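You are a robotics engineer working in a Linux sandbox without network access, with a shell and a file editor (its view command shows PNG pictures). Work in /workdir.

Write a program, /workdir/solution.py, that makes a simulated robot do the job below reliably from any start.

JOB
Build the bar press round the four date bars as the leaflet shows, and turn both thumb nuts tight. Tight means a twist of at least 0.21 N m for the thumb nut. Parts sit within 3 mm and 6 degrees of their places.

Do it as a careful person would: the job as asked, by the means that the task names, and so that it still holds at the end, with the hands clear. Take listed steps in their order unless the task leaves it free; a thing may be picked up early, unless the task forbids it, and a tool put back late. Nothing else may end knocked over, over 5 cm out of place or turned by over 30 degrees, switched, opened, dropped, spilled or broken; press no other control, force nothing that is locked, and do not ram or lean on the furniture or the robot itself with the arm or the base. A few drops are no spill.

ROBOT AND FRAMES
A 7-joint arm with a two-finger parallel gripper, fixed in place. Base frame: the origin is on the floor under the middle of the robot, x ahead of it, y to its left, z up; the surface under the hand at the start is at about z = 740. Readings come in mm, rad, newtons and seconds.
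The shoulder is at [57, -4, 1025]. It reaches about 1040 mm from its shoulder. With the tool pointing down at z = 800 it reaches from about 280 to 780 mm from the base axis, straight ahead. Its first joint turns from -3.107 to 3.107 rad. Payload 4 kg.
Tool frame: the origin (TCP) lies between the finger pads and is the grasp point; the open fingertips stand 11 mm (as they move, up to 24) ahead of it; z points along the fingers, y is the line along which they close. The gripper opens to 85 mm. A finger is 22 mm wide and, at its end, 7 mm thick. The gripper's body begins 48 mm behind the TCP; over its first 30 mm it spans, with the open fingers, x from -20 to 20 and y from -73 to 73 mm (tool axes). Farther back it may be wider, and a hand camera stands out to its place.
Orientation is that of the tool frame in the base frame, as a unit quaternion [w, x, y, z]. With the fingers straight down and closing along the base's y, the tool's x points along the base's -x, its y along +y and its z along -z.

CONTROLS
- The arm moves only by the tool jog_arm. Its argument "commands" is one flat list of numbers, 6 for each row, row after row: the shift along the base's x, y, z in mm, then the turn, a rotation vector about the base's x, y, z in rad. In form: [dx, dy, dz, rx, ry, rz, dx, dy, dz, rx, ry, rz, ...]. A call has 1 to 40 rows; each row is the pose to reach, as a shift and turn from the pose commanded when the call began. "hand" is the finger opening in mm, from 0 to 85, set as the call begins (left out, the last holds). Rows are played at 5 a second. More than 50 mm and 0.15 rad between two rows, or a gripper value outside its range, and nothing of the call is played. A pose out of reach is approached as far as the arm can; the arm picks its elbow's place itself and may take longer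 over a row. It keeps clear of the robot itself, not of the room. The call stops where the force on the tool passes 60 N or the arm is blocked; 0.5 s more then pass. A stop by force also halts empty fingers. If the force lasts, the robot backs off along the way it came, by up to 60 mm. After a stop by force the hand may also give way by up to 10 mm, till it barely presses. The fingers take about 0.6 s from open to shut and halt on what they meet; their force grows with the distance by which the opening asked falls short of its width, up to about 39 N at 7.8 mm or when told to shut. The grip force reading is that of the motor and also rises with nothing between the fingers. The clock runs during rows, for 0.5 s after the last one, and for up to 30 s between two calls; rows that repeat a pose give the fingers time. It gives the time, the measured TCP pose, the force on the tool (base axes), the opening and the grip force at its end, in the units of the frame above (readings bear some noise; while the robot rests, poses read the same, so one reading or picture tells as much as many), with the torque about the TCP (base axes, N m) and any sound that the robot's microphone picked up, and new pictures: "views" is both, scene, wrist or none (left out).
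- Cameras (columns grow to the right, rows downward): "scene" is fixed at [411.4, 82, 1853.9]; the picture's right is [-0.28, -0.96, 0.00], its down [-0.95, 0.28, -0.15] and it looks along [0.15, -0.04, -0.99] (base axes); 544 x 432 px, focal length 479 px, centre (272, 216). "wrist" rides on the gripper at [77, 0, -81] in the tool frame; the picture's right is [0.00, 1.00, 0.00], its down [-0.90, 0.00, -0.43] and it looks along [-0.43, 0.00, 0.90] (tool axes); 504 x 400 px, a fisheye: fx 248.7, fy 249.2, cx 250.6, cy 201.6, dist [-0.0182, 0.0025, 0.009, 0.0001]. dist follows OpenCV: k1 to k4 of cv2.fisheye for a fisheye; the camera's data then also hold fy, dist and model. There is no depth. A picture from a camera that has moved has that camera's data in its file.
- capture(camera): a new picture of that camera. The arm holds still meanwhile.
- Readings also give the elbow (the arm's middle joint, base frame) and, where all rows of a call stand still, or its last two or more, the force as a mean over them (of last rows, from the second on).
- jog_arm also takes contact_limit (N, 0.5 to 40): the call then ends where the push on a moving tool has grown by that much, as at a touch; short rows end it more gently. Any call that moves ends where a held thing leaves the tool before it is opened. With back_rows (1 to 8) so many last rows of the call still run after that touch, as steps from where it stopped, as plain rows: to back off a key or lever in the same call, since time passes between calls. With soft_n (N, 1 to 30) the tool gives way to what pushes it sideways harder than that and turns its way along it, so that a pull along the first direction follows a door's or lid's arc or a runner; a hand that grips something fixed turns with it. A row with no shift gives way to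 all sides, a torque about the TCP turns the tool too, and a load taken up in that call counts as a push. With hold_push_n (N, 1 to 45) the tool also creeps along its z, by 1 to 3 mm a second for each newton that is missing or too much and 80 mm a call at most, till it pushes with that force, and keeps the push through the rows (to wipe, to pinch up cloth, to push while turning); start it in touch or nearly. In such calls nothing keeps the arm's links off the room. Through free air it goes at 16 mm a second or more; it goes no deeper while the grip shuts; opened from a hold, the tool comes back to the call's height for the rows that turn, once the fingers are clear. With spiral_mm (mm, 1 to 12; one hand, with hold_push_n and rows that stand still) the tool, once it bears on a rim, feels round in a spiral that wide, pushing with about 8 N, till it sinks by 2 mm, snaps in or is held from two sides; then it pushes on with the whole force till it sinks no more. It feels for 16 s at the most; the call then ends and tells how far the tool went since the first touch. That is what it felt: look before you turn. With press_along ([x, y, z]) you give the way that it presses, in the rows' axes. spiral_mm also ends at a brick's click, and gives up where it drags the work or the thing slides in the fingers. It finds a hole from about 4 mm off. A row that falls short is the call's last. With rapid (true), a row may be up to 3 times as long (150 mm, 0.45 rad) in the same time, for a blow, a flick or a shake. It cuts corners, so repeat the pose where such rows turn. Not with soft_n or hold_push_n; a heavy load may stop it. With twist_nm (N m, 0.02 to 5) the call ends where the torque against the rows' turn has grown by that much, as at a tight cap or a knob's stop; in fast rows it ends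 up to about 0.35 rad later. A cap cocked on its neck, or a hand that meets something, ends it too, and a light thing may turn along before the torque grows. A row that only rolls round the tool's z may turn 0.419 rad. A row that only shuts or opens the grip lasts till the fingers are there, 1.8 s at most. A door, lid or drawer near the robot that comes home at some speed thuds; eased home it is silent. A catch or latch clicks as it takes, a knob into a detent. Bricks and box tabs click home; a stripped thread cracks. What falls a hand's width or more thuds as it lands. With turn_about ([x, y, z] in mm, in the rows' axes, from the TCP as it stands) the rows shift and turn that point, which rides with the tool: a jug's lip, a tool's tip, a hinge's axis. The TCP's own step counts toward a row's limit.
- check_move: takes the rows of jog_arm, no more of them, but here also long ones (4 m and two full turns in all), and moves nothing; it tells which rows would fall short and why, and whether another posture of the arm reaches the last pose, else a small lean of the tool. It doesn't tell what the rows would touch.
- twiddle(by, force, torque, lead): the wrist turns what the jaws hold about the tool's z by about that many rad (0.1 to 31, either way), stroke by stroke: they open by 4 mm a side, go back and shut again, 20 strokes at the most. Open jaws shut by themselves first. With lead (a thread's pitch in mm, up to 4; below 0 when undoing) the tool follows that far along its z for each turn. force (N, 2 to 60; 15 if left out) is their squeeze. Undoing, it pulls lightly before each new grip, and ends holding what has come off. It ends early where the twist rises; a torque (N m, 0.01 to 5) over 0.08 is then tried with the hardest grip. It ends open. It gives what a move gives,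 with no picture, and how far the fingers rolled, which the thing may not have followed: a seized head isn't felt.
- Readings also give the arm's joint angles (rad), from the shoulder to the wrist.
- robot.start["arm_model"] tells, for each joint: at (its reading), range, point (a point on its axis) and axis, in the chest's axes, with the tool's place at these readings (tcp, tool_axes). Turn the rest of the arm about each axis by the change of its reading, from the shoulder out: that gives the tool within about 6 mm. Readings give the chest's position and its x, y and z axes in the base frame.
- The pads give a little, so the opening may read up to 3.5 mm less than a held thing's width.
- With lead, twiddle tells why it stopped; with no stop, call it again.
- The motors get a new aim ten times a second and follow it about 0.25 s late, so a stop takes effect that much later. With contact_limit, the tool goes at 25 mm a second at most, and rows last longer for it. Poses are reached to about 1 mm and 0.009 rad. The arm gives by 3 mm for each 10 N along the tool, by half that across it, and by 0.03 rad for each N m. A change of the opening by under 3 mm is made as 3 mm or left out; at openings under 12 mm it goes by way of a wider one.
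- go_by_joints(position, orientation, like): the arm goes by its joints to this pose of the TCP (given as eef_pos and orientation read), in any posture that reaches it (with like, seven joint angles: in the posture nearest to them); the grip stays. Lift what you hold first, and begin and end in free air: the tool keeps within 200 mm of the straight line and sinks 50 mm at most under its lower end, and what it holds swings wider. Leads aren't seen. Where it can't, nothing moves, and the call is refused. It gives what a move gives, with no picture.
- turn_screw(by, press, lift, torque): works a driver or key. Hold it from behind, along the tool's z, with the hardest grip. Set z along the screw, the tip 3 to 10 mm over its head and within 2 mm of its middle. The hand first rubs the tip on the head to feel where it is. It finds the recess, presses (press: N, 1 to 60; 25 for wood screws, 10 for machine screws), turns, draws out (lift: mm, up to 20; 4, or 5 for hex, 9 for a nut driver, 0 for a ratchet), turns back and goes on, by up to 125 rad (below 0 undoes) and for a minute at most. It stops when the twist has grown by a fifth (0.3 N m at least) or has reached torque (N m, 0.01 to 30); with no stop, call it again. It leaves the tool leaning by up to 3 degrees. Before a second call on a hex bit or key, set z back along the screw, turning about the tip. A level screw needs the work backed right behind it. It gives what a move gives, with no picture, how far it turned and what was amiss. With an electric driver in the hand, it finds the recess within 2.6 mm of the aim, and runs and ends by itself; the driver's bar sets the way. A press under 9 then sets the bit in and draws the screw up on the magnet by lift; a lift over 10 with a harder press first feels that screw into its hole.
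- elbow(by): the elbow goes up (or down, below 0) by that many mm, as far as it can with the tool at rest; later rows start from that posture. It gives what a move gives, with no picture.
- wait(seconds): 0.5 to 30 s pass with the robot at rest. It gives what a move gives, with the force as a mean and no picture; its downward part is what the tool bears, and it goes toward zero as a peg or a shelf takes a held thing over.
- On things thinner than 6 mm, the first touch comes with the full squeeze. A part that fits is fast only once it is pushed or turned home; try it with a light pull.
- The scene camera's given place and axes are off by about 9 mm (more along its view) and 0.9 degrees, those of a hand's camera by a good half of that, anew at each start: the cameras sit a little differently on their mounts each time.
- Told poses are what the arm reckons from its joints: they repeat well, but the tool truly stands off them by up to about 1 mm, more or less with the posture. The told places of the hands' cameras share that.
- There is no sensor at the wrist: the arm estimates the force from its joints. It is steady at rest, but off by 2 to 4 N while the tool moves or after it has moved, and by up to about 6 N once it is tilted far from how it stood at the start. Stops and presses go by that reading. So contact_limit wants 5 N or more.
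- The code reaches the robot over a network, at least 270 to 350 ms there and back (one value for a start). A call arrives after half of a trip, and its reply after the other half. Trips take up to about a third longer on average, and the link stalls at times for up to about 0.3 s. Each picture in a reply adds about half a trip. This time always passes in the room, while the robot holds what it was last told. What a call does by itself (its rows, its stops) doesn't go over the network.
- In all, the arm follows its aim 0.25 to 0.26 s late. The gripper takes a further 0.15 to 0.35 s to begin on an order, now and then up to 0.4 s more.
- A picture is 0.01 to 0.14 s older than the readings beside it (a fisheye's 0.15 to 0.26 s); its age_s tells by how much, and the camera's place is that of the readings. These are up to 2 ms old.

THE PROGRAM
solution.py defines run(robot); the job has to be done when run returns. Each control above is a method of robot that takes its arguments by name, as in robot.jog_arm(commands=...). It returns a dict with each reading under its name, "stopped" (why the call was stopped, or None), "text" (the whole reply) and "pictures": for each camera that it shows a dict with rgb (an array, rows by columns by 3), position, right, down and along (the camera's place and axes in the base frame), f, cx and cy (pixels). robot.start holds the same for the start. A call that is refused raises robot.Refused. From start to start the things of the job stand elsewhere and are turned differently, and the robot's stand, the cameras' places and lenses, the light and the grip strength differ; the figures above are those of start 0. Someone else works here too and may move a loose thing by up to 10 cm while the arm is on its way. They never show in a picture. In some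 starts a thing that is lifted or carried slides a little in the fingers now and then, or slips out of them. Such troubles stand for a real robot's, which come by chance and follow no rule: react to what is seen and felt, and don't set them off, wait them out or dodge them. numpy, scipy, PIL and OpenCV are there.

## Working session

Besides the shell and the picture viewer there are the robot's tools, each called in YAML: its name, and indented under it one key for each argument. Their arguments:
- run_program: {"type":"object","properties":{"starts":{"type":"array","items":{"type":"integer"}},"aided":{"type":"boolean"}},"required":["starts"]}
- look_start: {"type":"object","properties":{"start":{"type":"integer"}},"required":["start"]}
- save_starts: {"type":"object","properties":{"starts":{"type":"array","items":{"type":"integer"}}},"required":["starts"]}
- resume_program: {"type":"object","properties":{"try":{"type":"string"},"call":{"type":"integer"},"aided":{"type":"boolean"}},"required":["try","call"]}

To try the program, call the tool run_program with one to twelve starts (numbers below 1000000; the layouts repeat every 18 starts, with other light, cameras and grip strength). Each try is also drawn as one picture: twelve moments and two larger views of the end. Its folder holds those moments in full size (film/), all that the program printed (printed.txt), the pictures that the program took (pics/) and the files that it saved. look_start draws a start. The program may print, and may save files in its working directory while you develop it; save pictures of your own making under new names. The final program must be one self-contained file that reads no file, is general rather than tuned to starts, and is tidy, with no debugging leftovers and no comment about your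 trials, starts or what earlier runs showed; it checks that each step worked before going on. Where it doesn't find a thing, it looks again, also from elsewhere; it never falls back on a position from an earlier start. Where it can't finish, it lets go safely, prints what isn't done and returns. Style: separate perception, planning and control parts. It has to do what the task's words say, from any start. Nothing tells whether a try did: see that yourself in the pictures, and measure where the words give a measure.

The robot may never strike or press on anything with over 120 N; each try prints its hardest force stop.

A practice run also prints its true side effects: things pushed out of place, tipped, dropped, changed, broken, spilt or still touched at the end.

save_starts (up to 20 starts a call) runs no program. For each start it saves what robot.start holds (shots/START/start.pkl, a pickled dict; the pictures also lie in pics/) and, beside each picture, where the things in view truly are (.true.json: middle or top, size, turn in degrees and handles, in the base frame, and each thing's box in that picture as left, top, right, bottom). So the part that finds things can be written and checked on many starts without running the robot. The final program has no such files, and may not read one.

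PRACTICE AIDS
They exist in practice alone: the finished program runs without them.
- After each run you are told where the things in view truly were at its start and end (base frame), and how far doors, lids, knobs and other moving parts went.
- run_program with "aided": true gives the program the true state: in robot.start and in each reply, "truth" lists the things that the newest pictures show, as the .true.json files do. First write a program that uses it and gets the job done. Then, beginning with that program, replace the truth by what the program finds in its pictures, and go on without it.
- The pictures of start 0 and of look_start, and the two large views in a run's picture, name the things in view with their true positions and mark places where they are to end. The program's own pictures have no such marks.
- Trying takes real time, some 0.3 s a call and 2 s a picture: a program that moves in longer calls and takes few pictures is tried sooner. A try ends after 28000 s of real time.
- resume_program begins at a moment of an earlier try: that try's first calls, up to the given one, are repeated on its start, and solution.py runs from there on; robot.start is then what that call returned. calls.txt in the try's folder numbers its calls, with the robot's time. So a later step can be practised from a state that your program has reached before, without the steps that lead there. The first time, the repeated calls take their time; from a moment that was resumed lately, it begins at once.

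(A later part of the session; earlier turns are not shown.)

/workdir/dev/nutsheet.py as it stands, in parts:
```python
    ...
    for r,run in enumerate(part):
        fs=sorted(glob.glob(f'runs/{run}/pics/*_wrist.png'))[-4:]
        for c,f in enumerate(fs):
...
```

View /workdir/runs/032_start180/film.png

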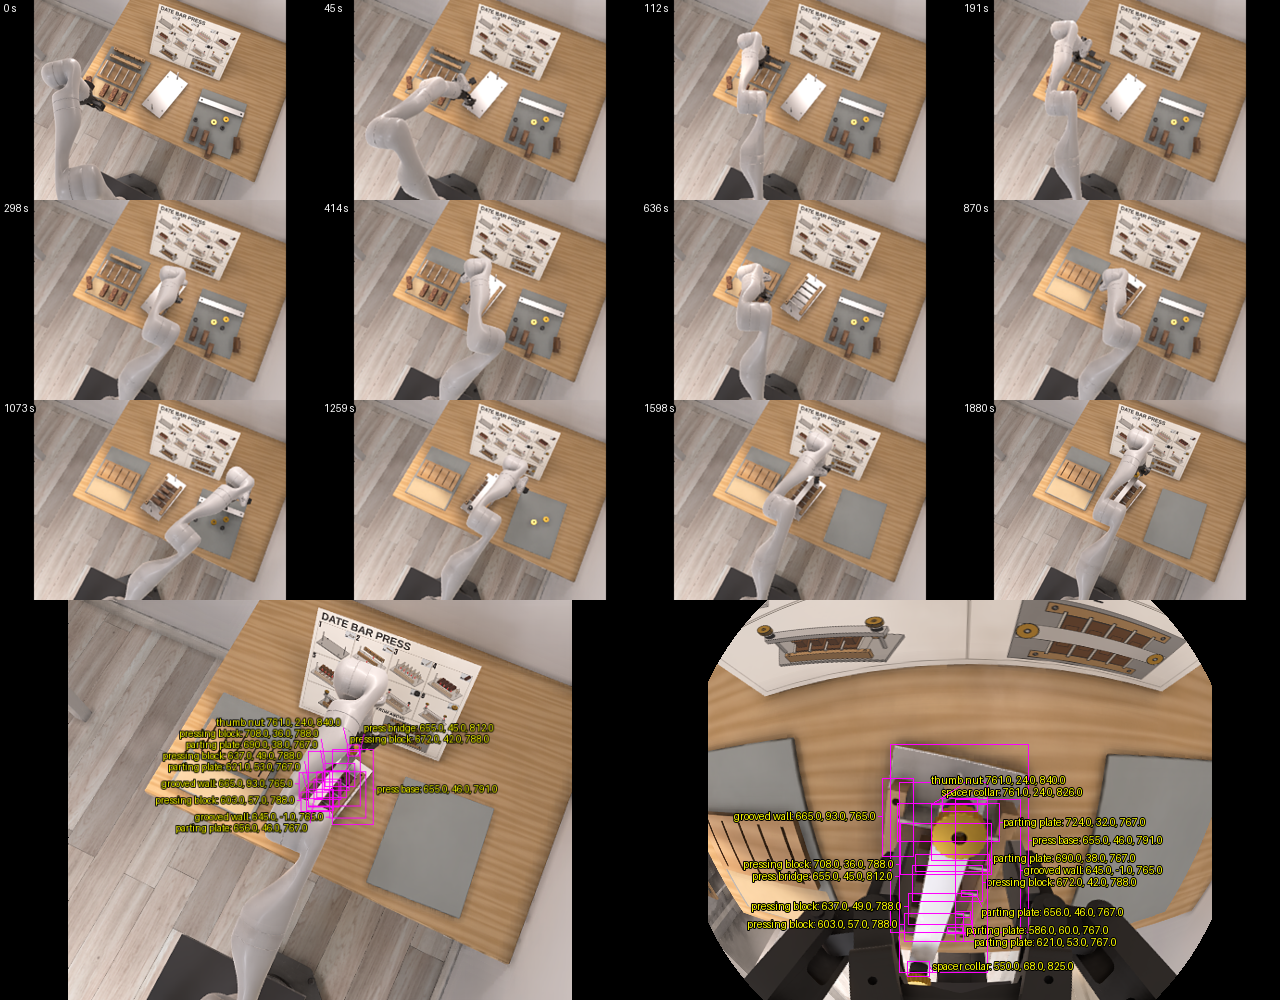

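View /workdir/runs/031_start176/film.png

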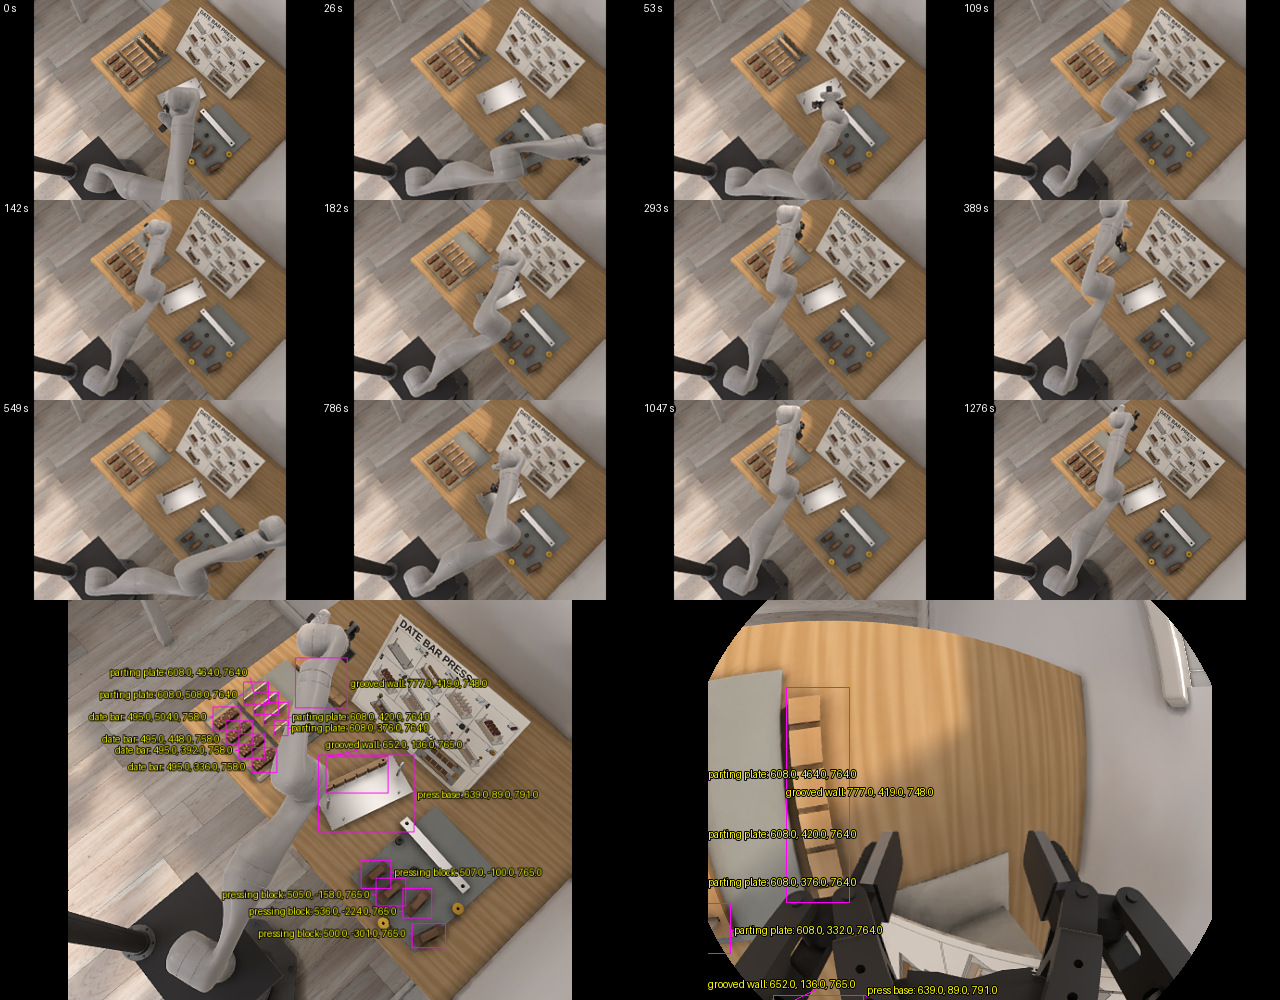

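resume_program:
  try: "031_start176"
  call: 47

```text
start 176: the program ran to its end; ended at 2013 s after 541 calls; force stops 0; side effects: none; picture: runs/033_start176/film.png
truly, at the start (base frame, mm): press base middle [639.0, 89.0, 791.0], turned 165.0 degrees; grooved wall middle [691.0, 420.0, 762.0], turned -90.0 degrees; grooved wall middle [738.0, 420.0, 762.0], turned 90.0 degrees; parting plate middle [608.0, 508.0, 764.0], turned -90.0 degrees; parting plate middle [608.0, 464.0, 764.0], turned -90.0 degrees; parting plate middle [608.0, 420.0, 764.0], turned -90.0 degrees; parting plate middle [608.0, 376.0, 764.0], turned -90.0 degrees; parting plate middle [608.0, 332.0, 764.0], turned -90.0 degrees; date bar middle [495.0, 504.0, 758.0], turned -90.0 degrees; pressing block middle [507.0, -100.0, 765.0], turned -92.0 degrees; date bar middle [495.0, 448.0, 758.0], turned -90.0 degrees; pressing block middle [505.0, -158.0, 765.0], turned -92.0 degrees; date bar middle [495.0, 392.0, 758.0], turned -90.0 degrees; pressing block middle [536.0, -224.0, 765.0], turned 94.0 degrees; date bar middle [495.0, 336.0, 758.0], turned -90.0 degrees; pressing block middle [500.0, -301.0, 765.0], turned 74.0 degrees
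truly, at the end (base frame, mm): press base middle [639.0, 90.0, 791.0], turned 165.0 degrees; grooved wall middle [652.0, 136.0, 765.0], turned 164.0 degrees; grooved wall middle [626.0, 44.0, 765.0], turned 164.0 degrees; parting plate middle [707.0, 71.0, 767.0], turned -15.0 degrees; parting plate middle [572.0, 108.0, 767.0], turned -15.0 degrees; parting plate middle [673.0, 81.0, 767.0], turned -16.0 degrees; parting plate middle [606.0, 100.0, 767.0], turned -16.0 degrees; parting plate middle [640.0, 90.0, 767.0], turned -15.0 degrees; pressing block middle [588.0, 105.0, 788.0], turned -15.0 degrees; pressing block middle [622.0, 94.0, 788.0], turned -16.0 degrees; pressing block middle [656.0, 85.0, 788.0], turned 165.0 degrees; pressing block middle [691.0, 76.0, 788.0], turned 164.0 degrees; press bridge middle [639.0, 90.0, 812.0], turned -15.0 degrees; spacer collar middle [743.0, 62.0, 825.0], turned 145.0 degrees; spacer collar middle [535.0, 118.0, 825.0], turned 98.0 degrees; thumb nut middle [743.0, 61.0, 840.0], turned 38.0 degrees
the wall isn't held as it should be (opening 0.0 mm); looking again
the plate isn't held as it should be (opening 0.0 mm); looking again
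The press is built and both nuts are tight.
```

```bash
cd /workdir; md5sum solution.py tmp/final_b.py; sed -n 100,135p src/20_models.py; grep -n "ONE_WAY_UP" src/*.py; grep -n "def right_way_up" -B8 -A10 src/*.py; ls runs/033_start176/film; ls runs/033_start176/pics | grep png | tr '\n' ' ' | sed 's/_wrist.png//g' | cut -c1-700; grep -c twiddle runs/033_start176/calls.txt
```

```text
c9729a885e217ed0910061ba29d32341  solution.py
c9729a885e217ed0910061ba29d32341  tmp/final_b.py
LEDGE.edges = LEDGE.edges[np.hypot(*LEDGE.edges.points[:, ::2].T) < 0.1]
MAT = Shape("mat", "grey", [box(307, 248, 0, 8)], spacing=12)
RACK = Shape("rack", "wood", [box(219, 108, 0, 10)], spacing=8)
BASE = Shape("base", "grey",
             [box(249.1, 123.8, 0, BASE_TOP)]
             + [post(7.6, BASE_TOP, STUD_TOP, x) for x in (-STUD_X, STUD_X)]
             + [post(5.3, BASE_TOP, 25, x, y) for x in (-PIN_X, PIN_X) for y in (-PIN_Y, PIN_Y)], spacing=5)
BASE.edges = BASE.edges[BASE.edges.points[:, 2] > BASE_TOP - 0.1]  # its sides mirror the table
WALL = Shape("wall", "wood",
             [box(190, 11, 0, 28, y=-2.5)]
             + [box(29.8, 7, 0, 28, x, 4.5) for x in CELLS] + [box(22.4, 7, 0, 28, x, 4.5) for x in (-83.8, 83.8)],
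             holes=((-PIN_X, 6.8), (PIN_X, 6.8)), turns=1)
PLATE = Shape("plate", "white", [box(88, 3.7, 0, 32)])
BAR = Shape("bar", "brown", [box(75, 27, 0, 20)], spacing=3, rounding=0.9)
BLOCK = Shape("block", "brown", [box(78, 29, 0, 12), box(42.8, 18, 11.5, 34)], spacing=3, rounding=0.45)
BEAM = Shape("beam", "grey", [box(244, 28, 0, 14)], holes=((-STUD_X, 10), (STUD_X, 10)), spacing=5)
SPACER = Shape("spacer", "black", [post(22, 0, 12)], holes=((0, 9.4),), spacing=2, turns=24)
NUT = Shape("nut", "brass", [post(16, 0, 5), post(29.5, 5, 16)], holes=((0, 8.7),), spacing=2, turns=24)
PARTS = {WALL: 2, PLATE: 5, BAR: 4, BLOCK: 4, BEAM: 1, SPACER: 2, NUT: 2}
ONE_WAY_UP = (BLOCK, NUT)


@dataclass(eq=False)
class Thing:
    shape: Shape
    place: np.ndarray
    score: float = 0.0  # how well the pictures bear it out, from 0 to 1
    seen: int = 0  # how many of its edge points they show
    across: float = 0.0  # the score of only those edges that run across it

    @property
    def centre(self):
        return apply(self.place, self.shape.centre)

    @property
    def top(self):
src/20_models.py:119:ONE_WAY_UP = (BLOCK, NUT)
src/32_find.py:133:    return thing if thing.shape in ONE_WAY_UP or thing.place[2, 2] > -0.5 else upside_down(thing)
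src/32_find.py:139:    rolls = np.arange(steps if shape in ONE_WAY_UP + (WALL,) else steps // 2) * 2 * np.pi / steps
src/40_plan.py:274:        return 2 if shape in ONE_WAY_UP and up[2] < 0 else 0
src/32_find.py-123-    axis = np.eye(3)[np.argmax(np.abs(up))]
src/32_find.py-124-    return axis * np.sign(up @ axis)
src/32_find.py-125-
src/32_find.py-126-
src/32_find.py-127-def upside_down(thing):
src/32_find.py-128-    return replace(thing, place=thing.place @ pose(2 * thing.shape.centre, Y * np.pi))
src/32_find.py-129-
src/32_find.py-130-
src/32_find.py:131:def right_way_up(thing):
src/32_find.py-132-    """The same thing with its z axis up, if it looks the same either way."""
src/32_find.py-133-    return thing if thing.shape in ONE_WAY_UP or thing.place[2, 2] > -0.5 else upside_down(thing)
src/32_find.py-134-
src/32_find.py-135-
src/32_find.py-136-def tumbled(thing, steps):
src/32_find.py-137-    """The thing rolled about its length in so many steps to a full turn, as far as that changes its looks."""
src/32_find.py-138-    shape, middle = thing.shape, thing.place @ pose(thing.shape.centre)
src/32_find.py-139-    rolls = np.arange(steps if shape in ONE_WAY_UP + (WALL,) else steps // 2) * 2 * np.pi / steps
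src/32_find.py-140-    axes = circle(8)[:4] if shape.turns > 2 else [X]
src/32_find.py-141-    turns = [roll * axis for roll in rolls for axis in (axes if abs(np.sin(roll)) > 0.1 else [X])]
00_0s.png
01_53s.png
02_109s.png
03_181s.png
04_279s.png
05_438s.png
06_625s.png
07_914s.png
08_1068s.png
09_1317s.png
10_1585s.png
11_2013s.png
067 069 070 071 073 074 075 076 078 079 081 082 083 084 086 087 090 091 093 099 100 104 111 112 113 114 117 126 127 134 135 138 144 145 153 154 156 162 164 165 171 173 174 175 176 177 179 180 181 182 183 184 186 188 193 194 198 202 203 204 205 207 213 214 217 221 223 224 225 227 232 233 237 242 243 244 245 247 253 254 257 261 262 264 265 267 272 273 274 275 277 278 279 280 281 282 283 285 287 292 293 296 302 303 304 305 307 323 324 330 331 332 333 335 351 352 358 359 360 361 364 381 382 389 390 391 392 394 409 411 417 418 419 420 422 427 428 435 436 437 438 440 445 446 452 453 454 455 457 463 464 470 471 472 473 475 480 481 488 489 491 492 494 499 500 503 507 508 509 510 513 518 519 525 526 
13
```

View /workdir/runs/033_start176/film.png

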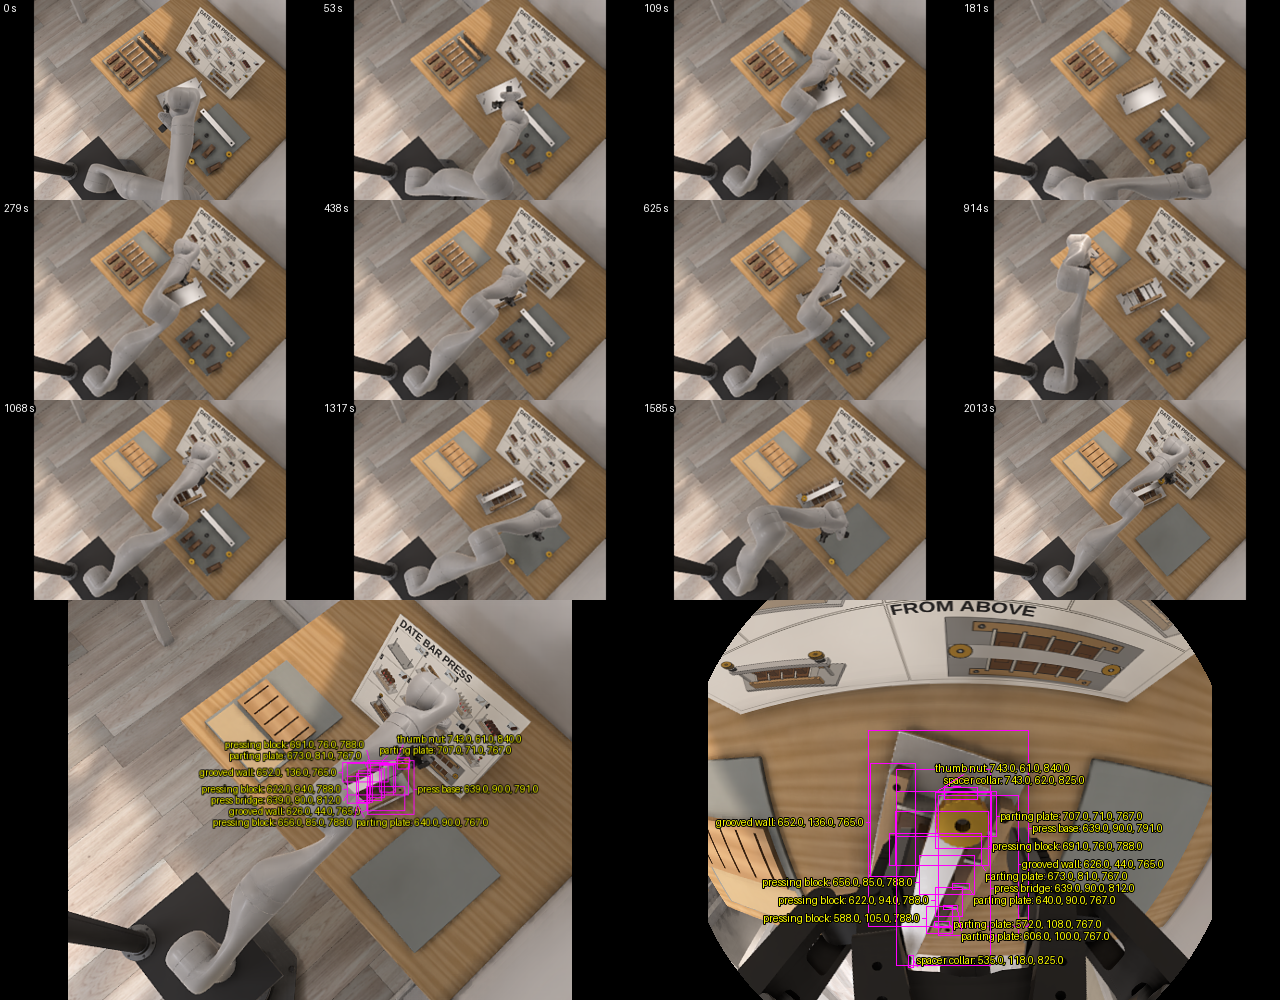

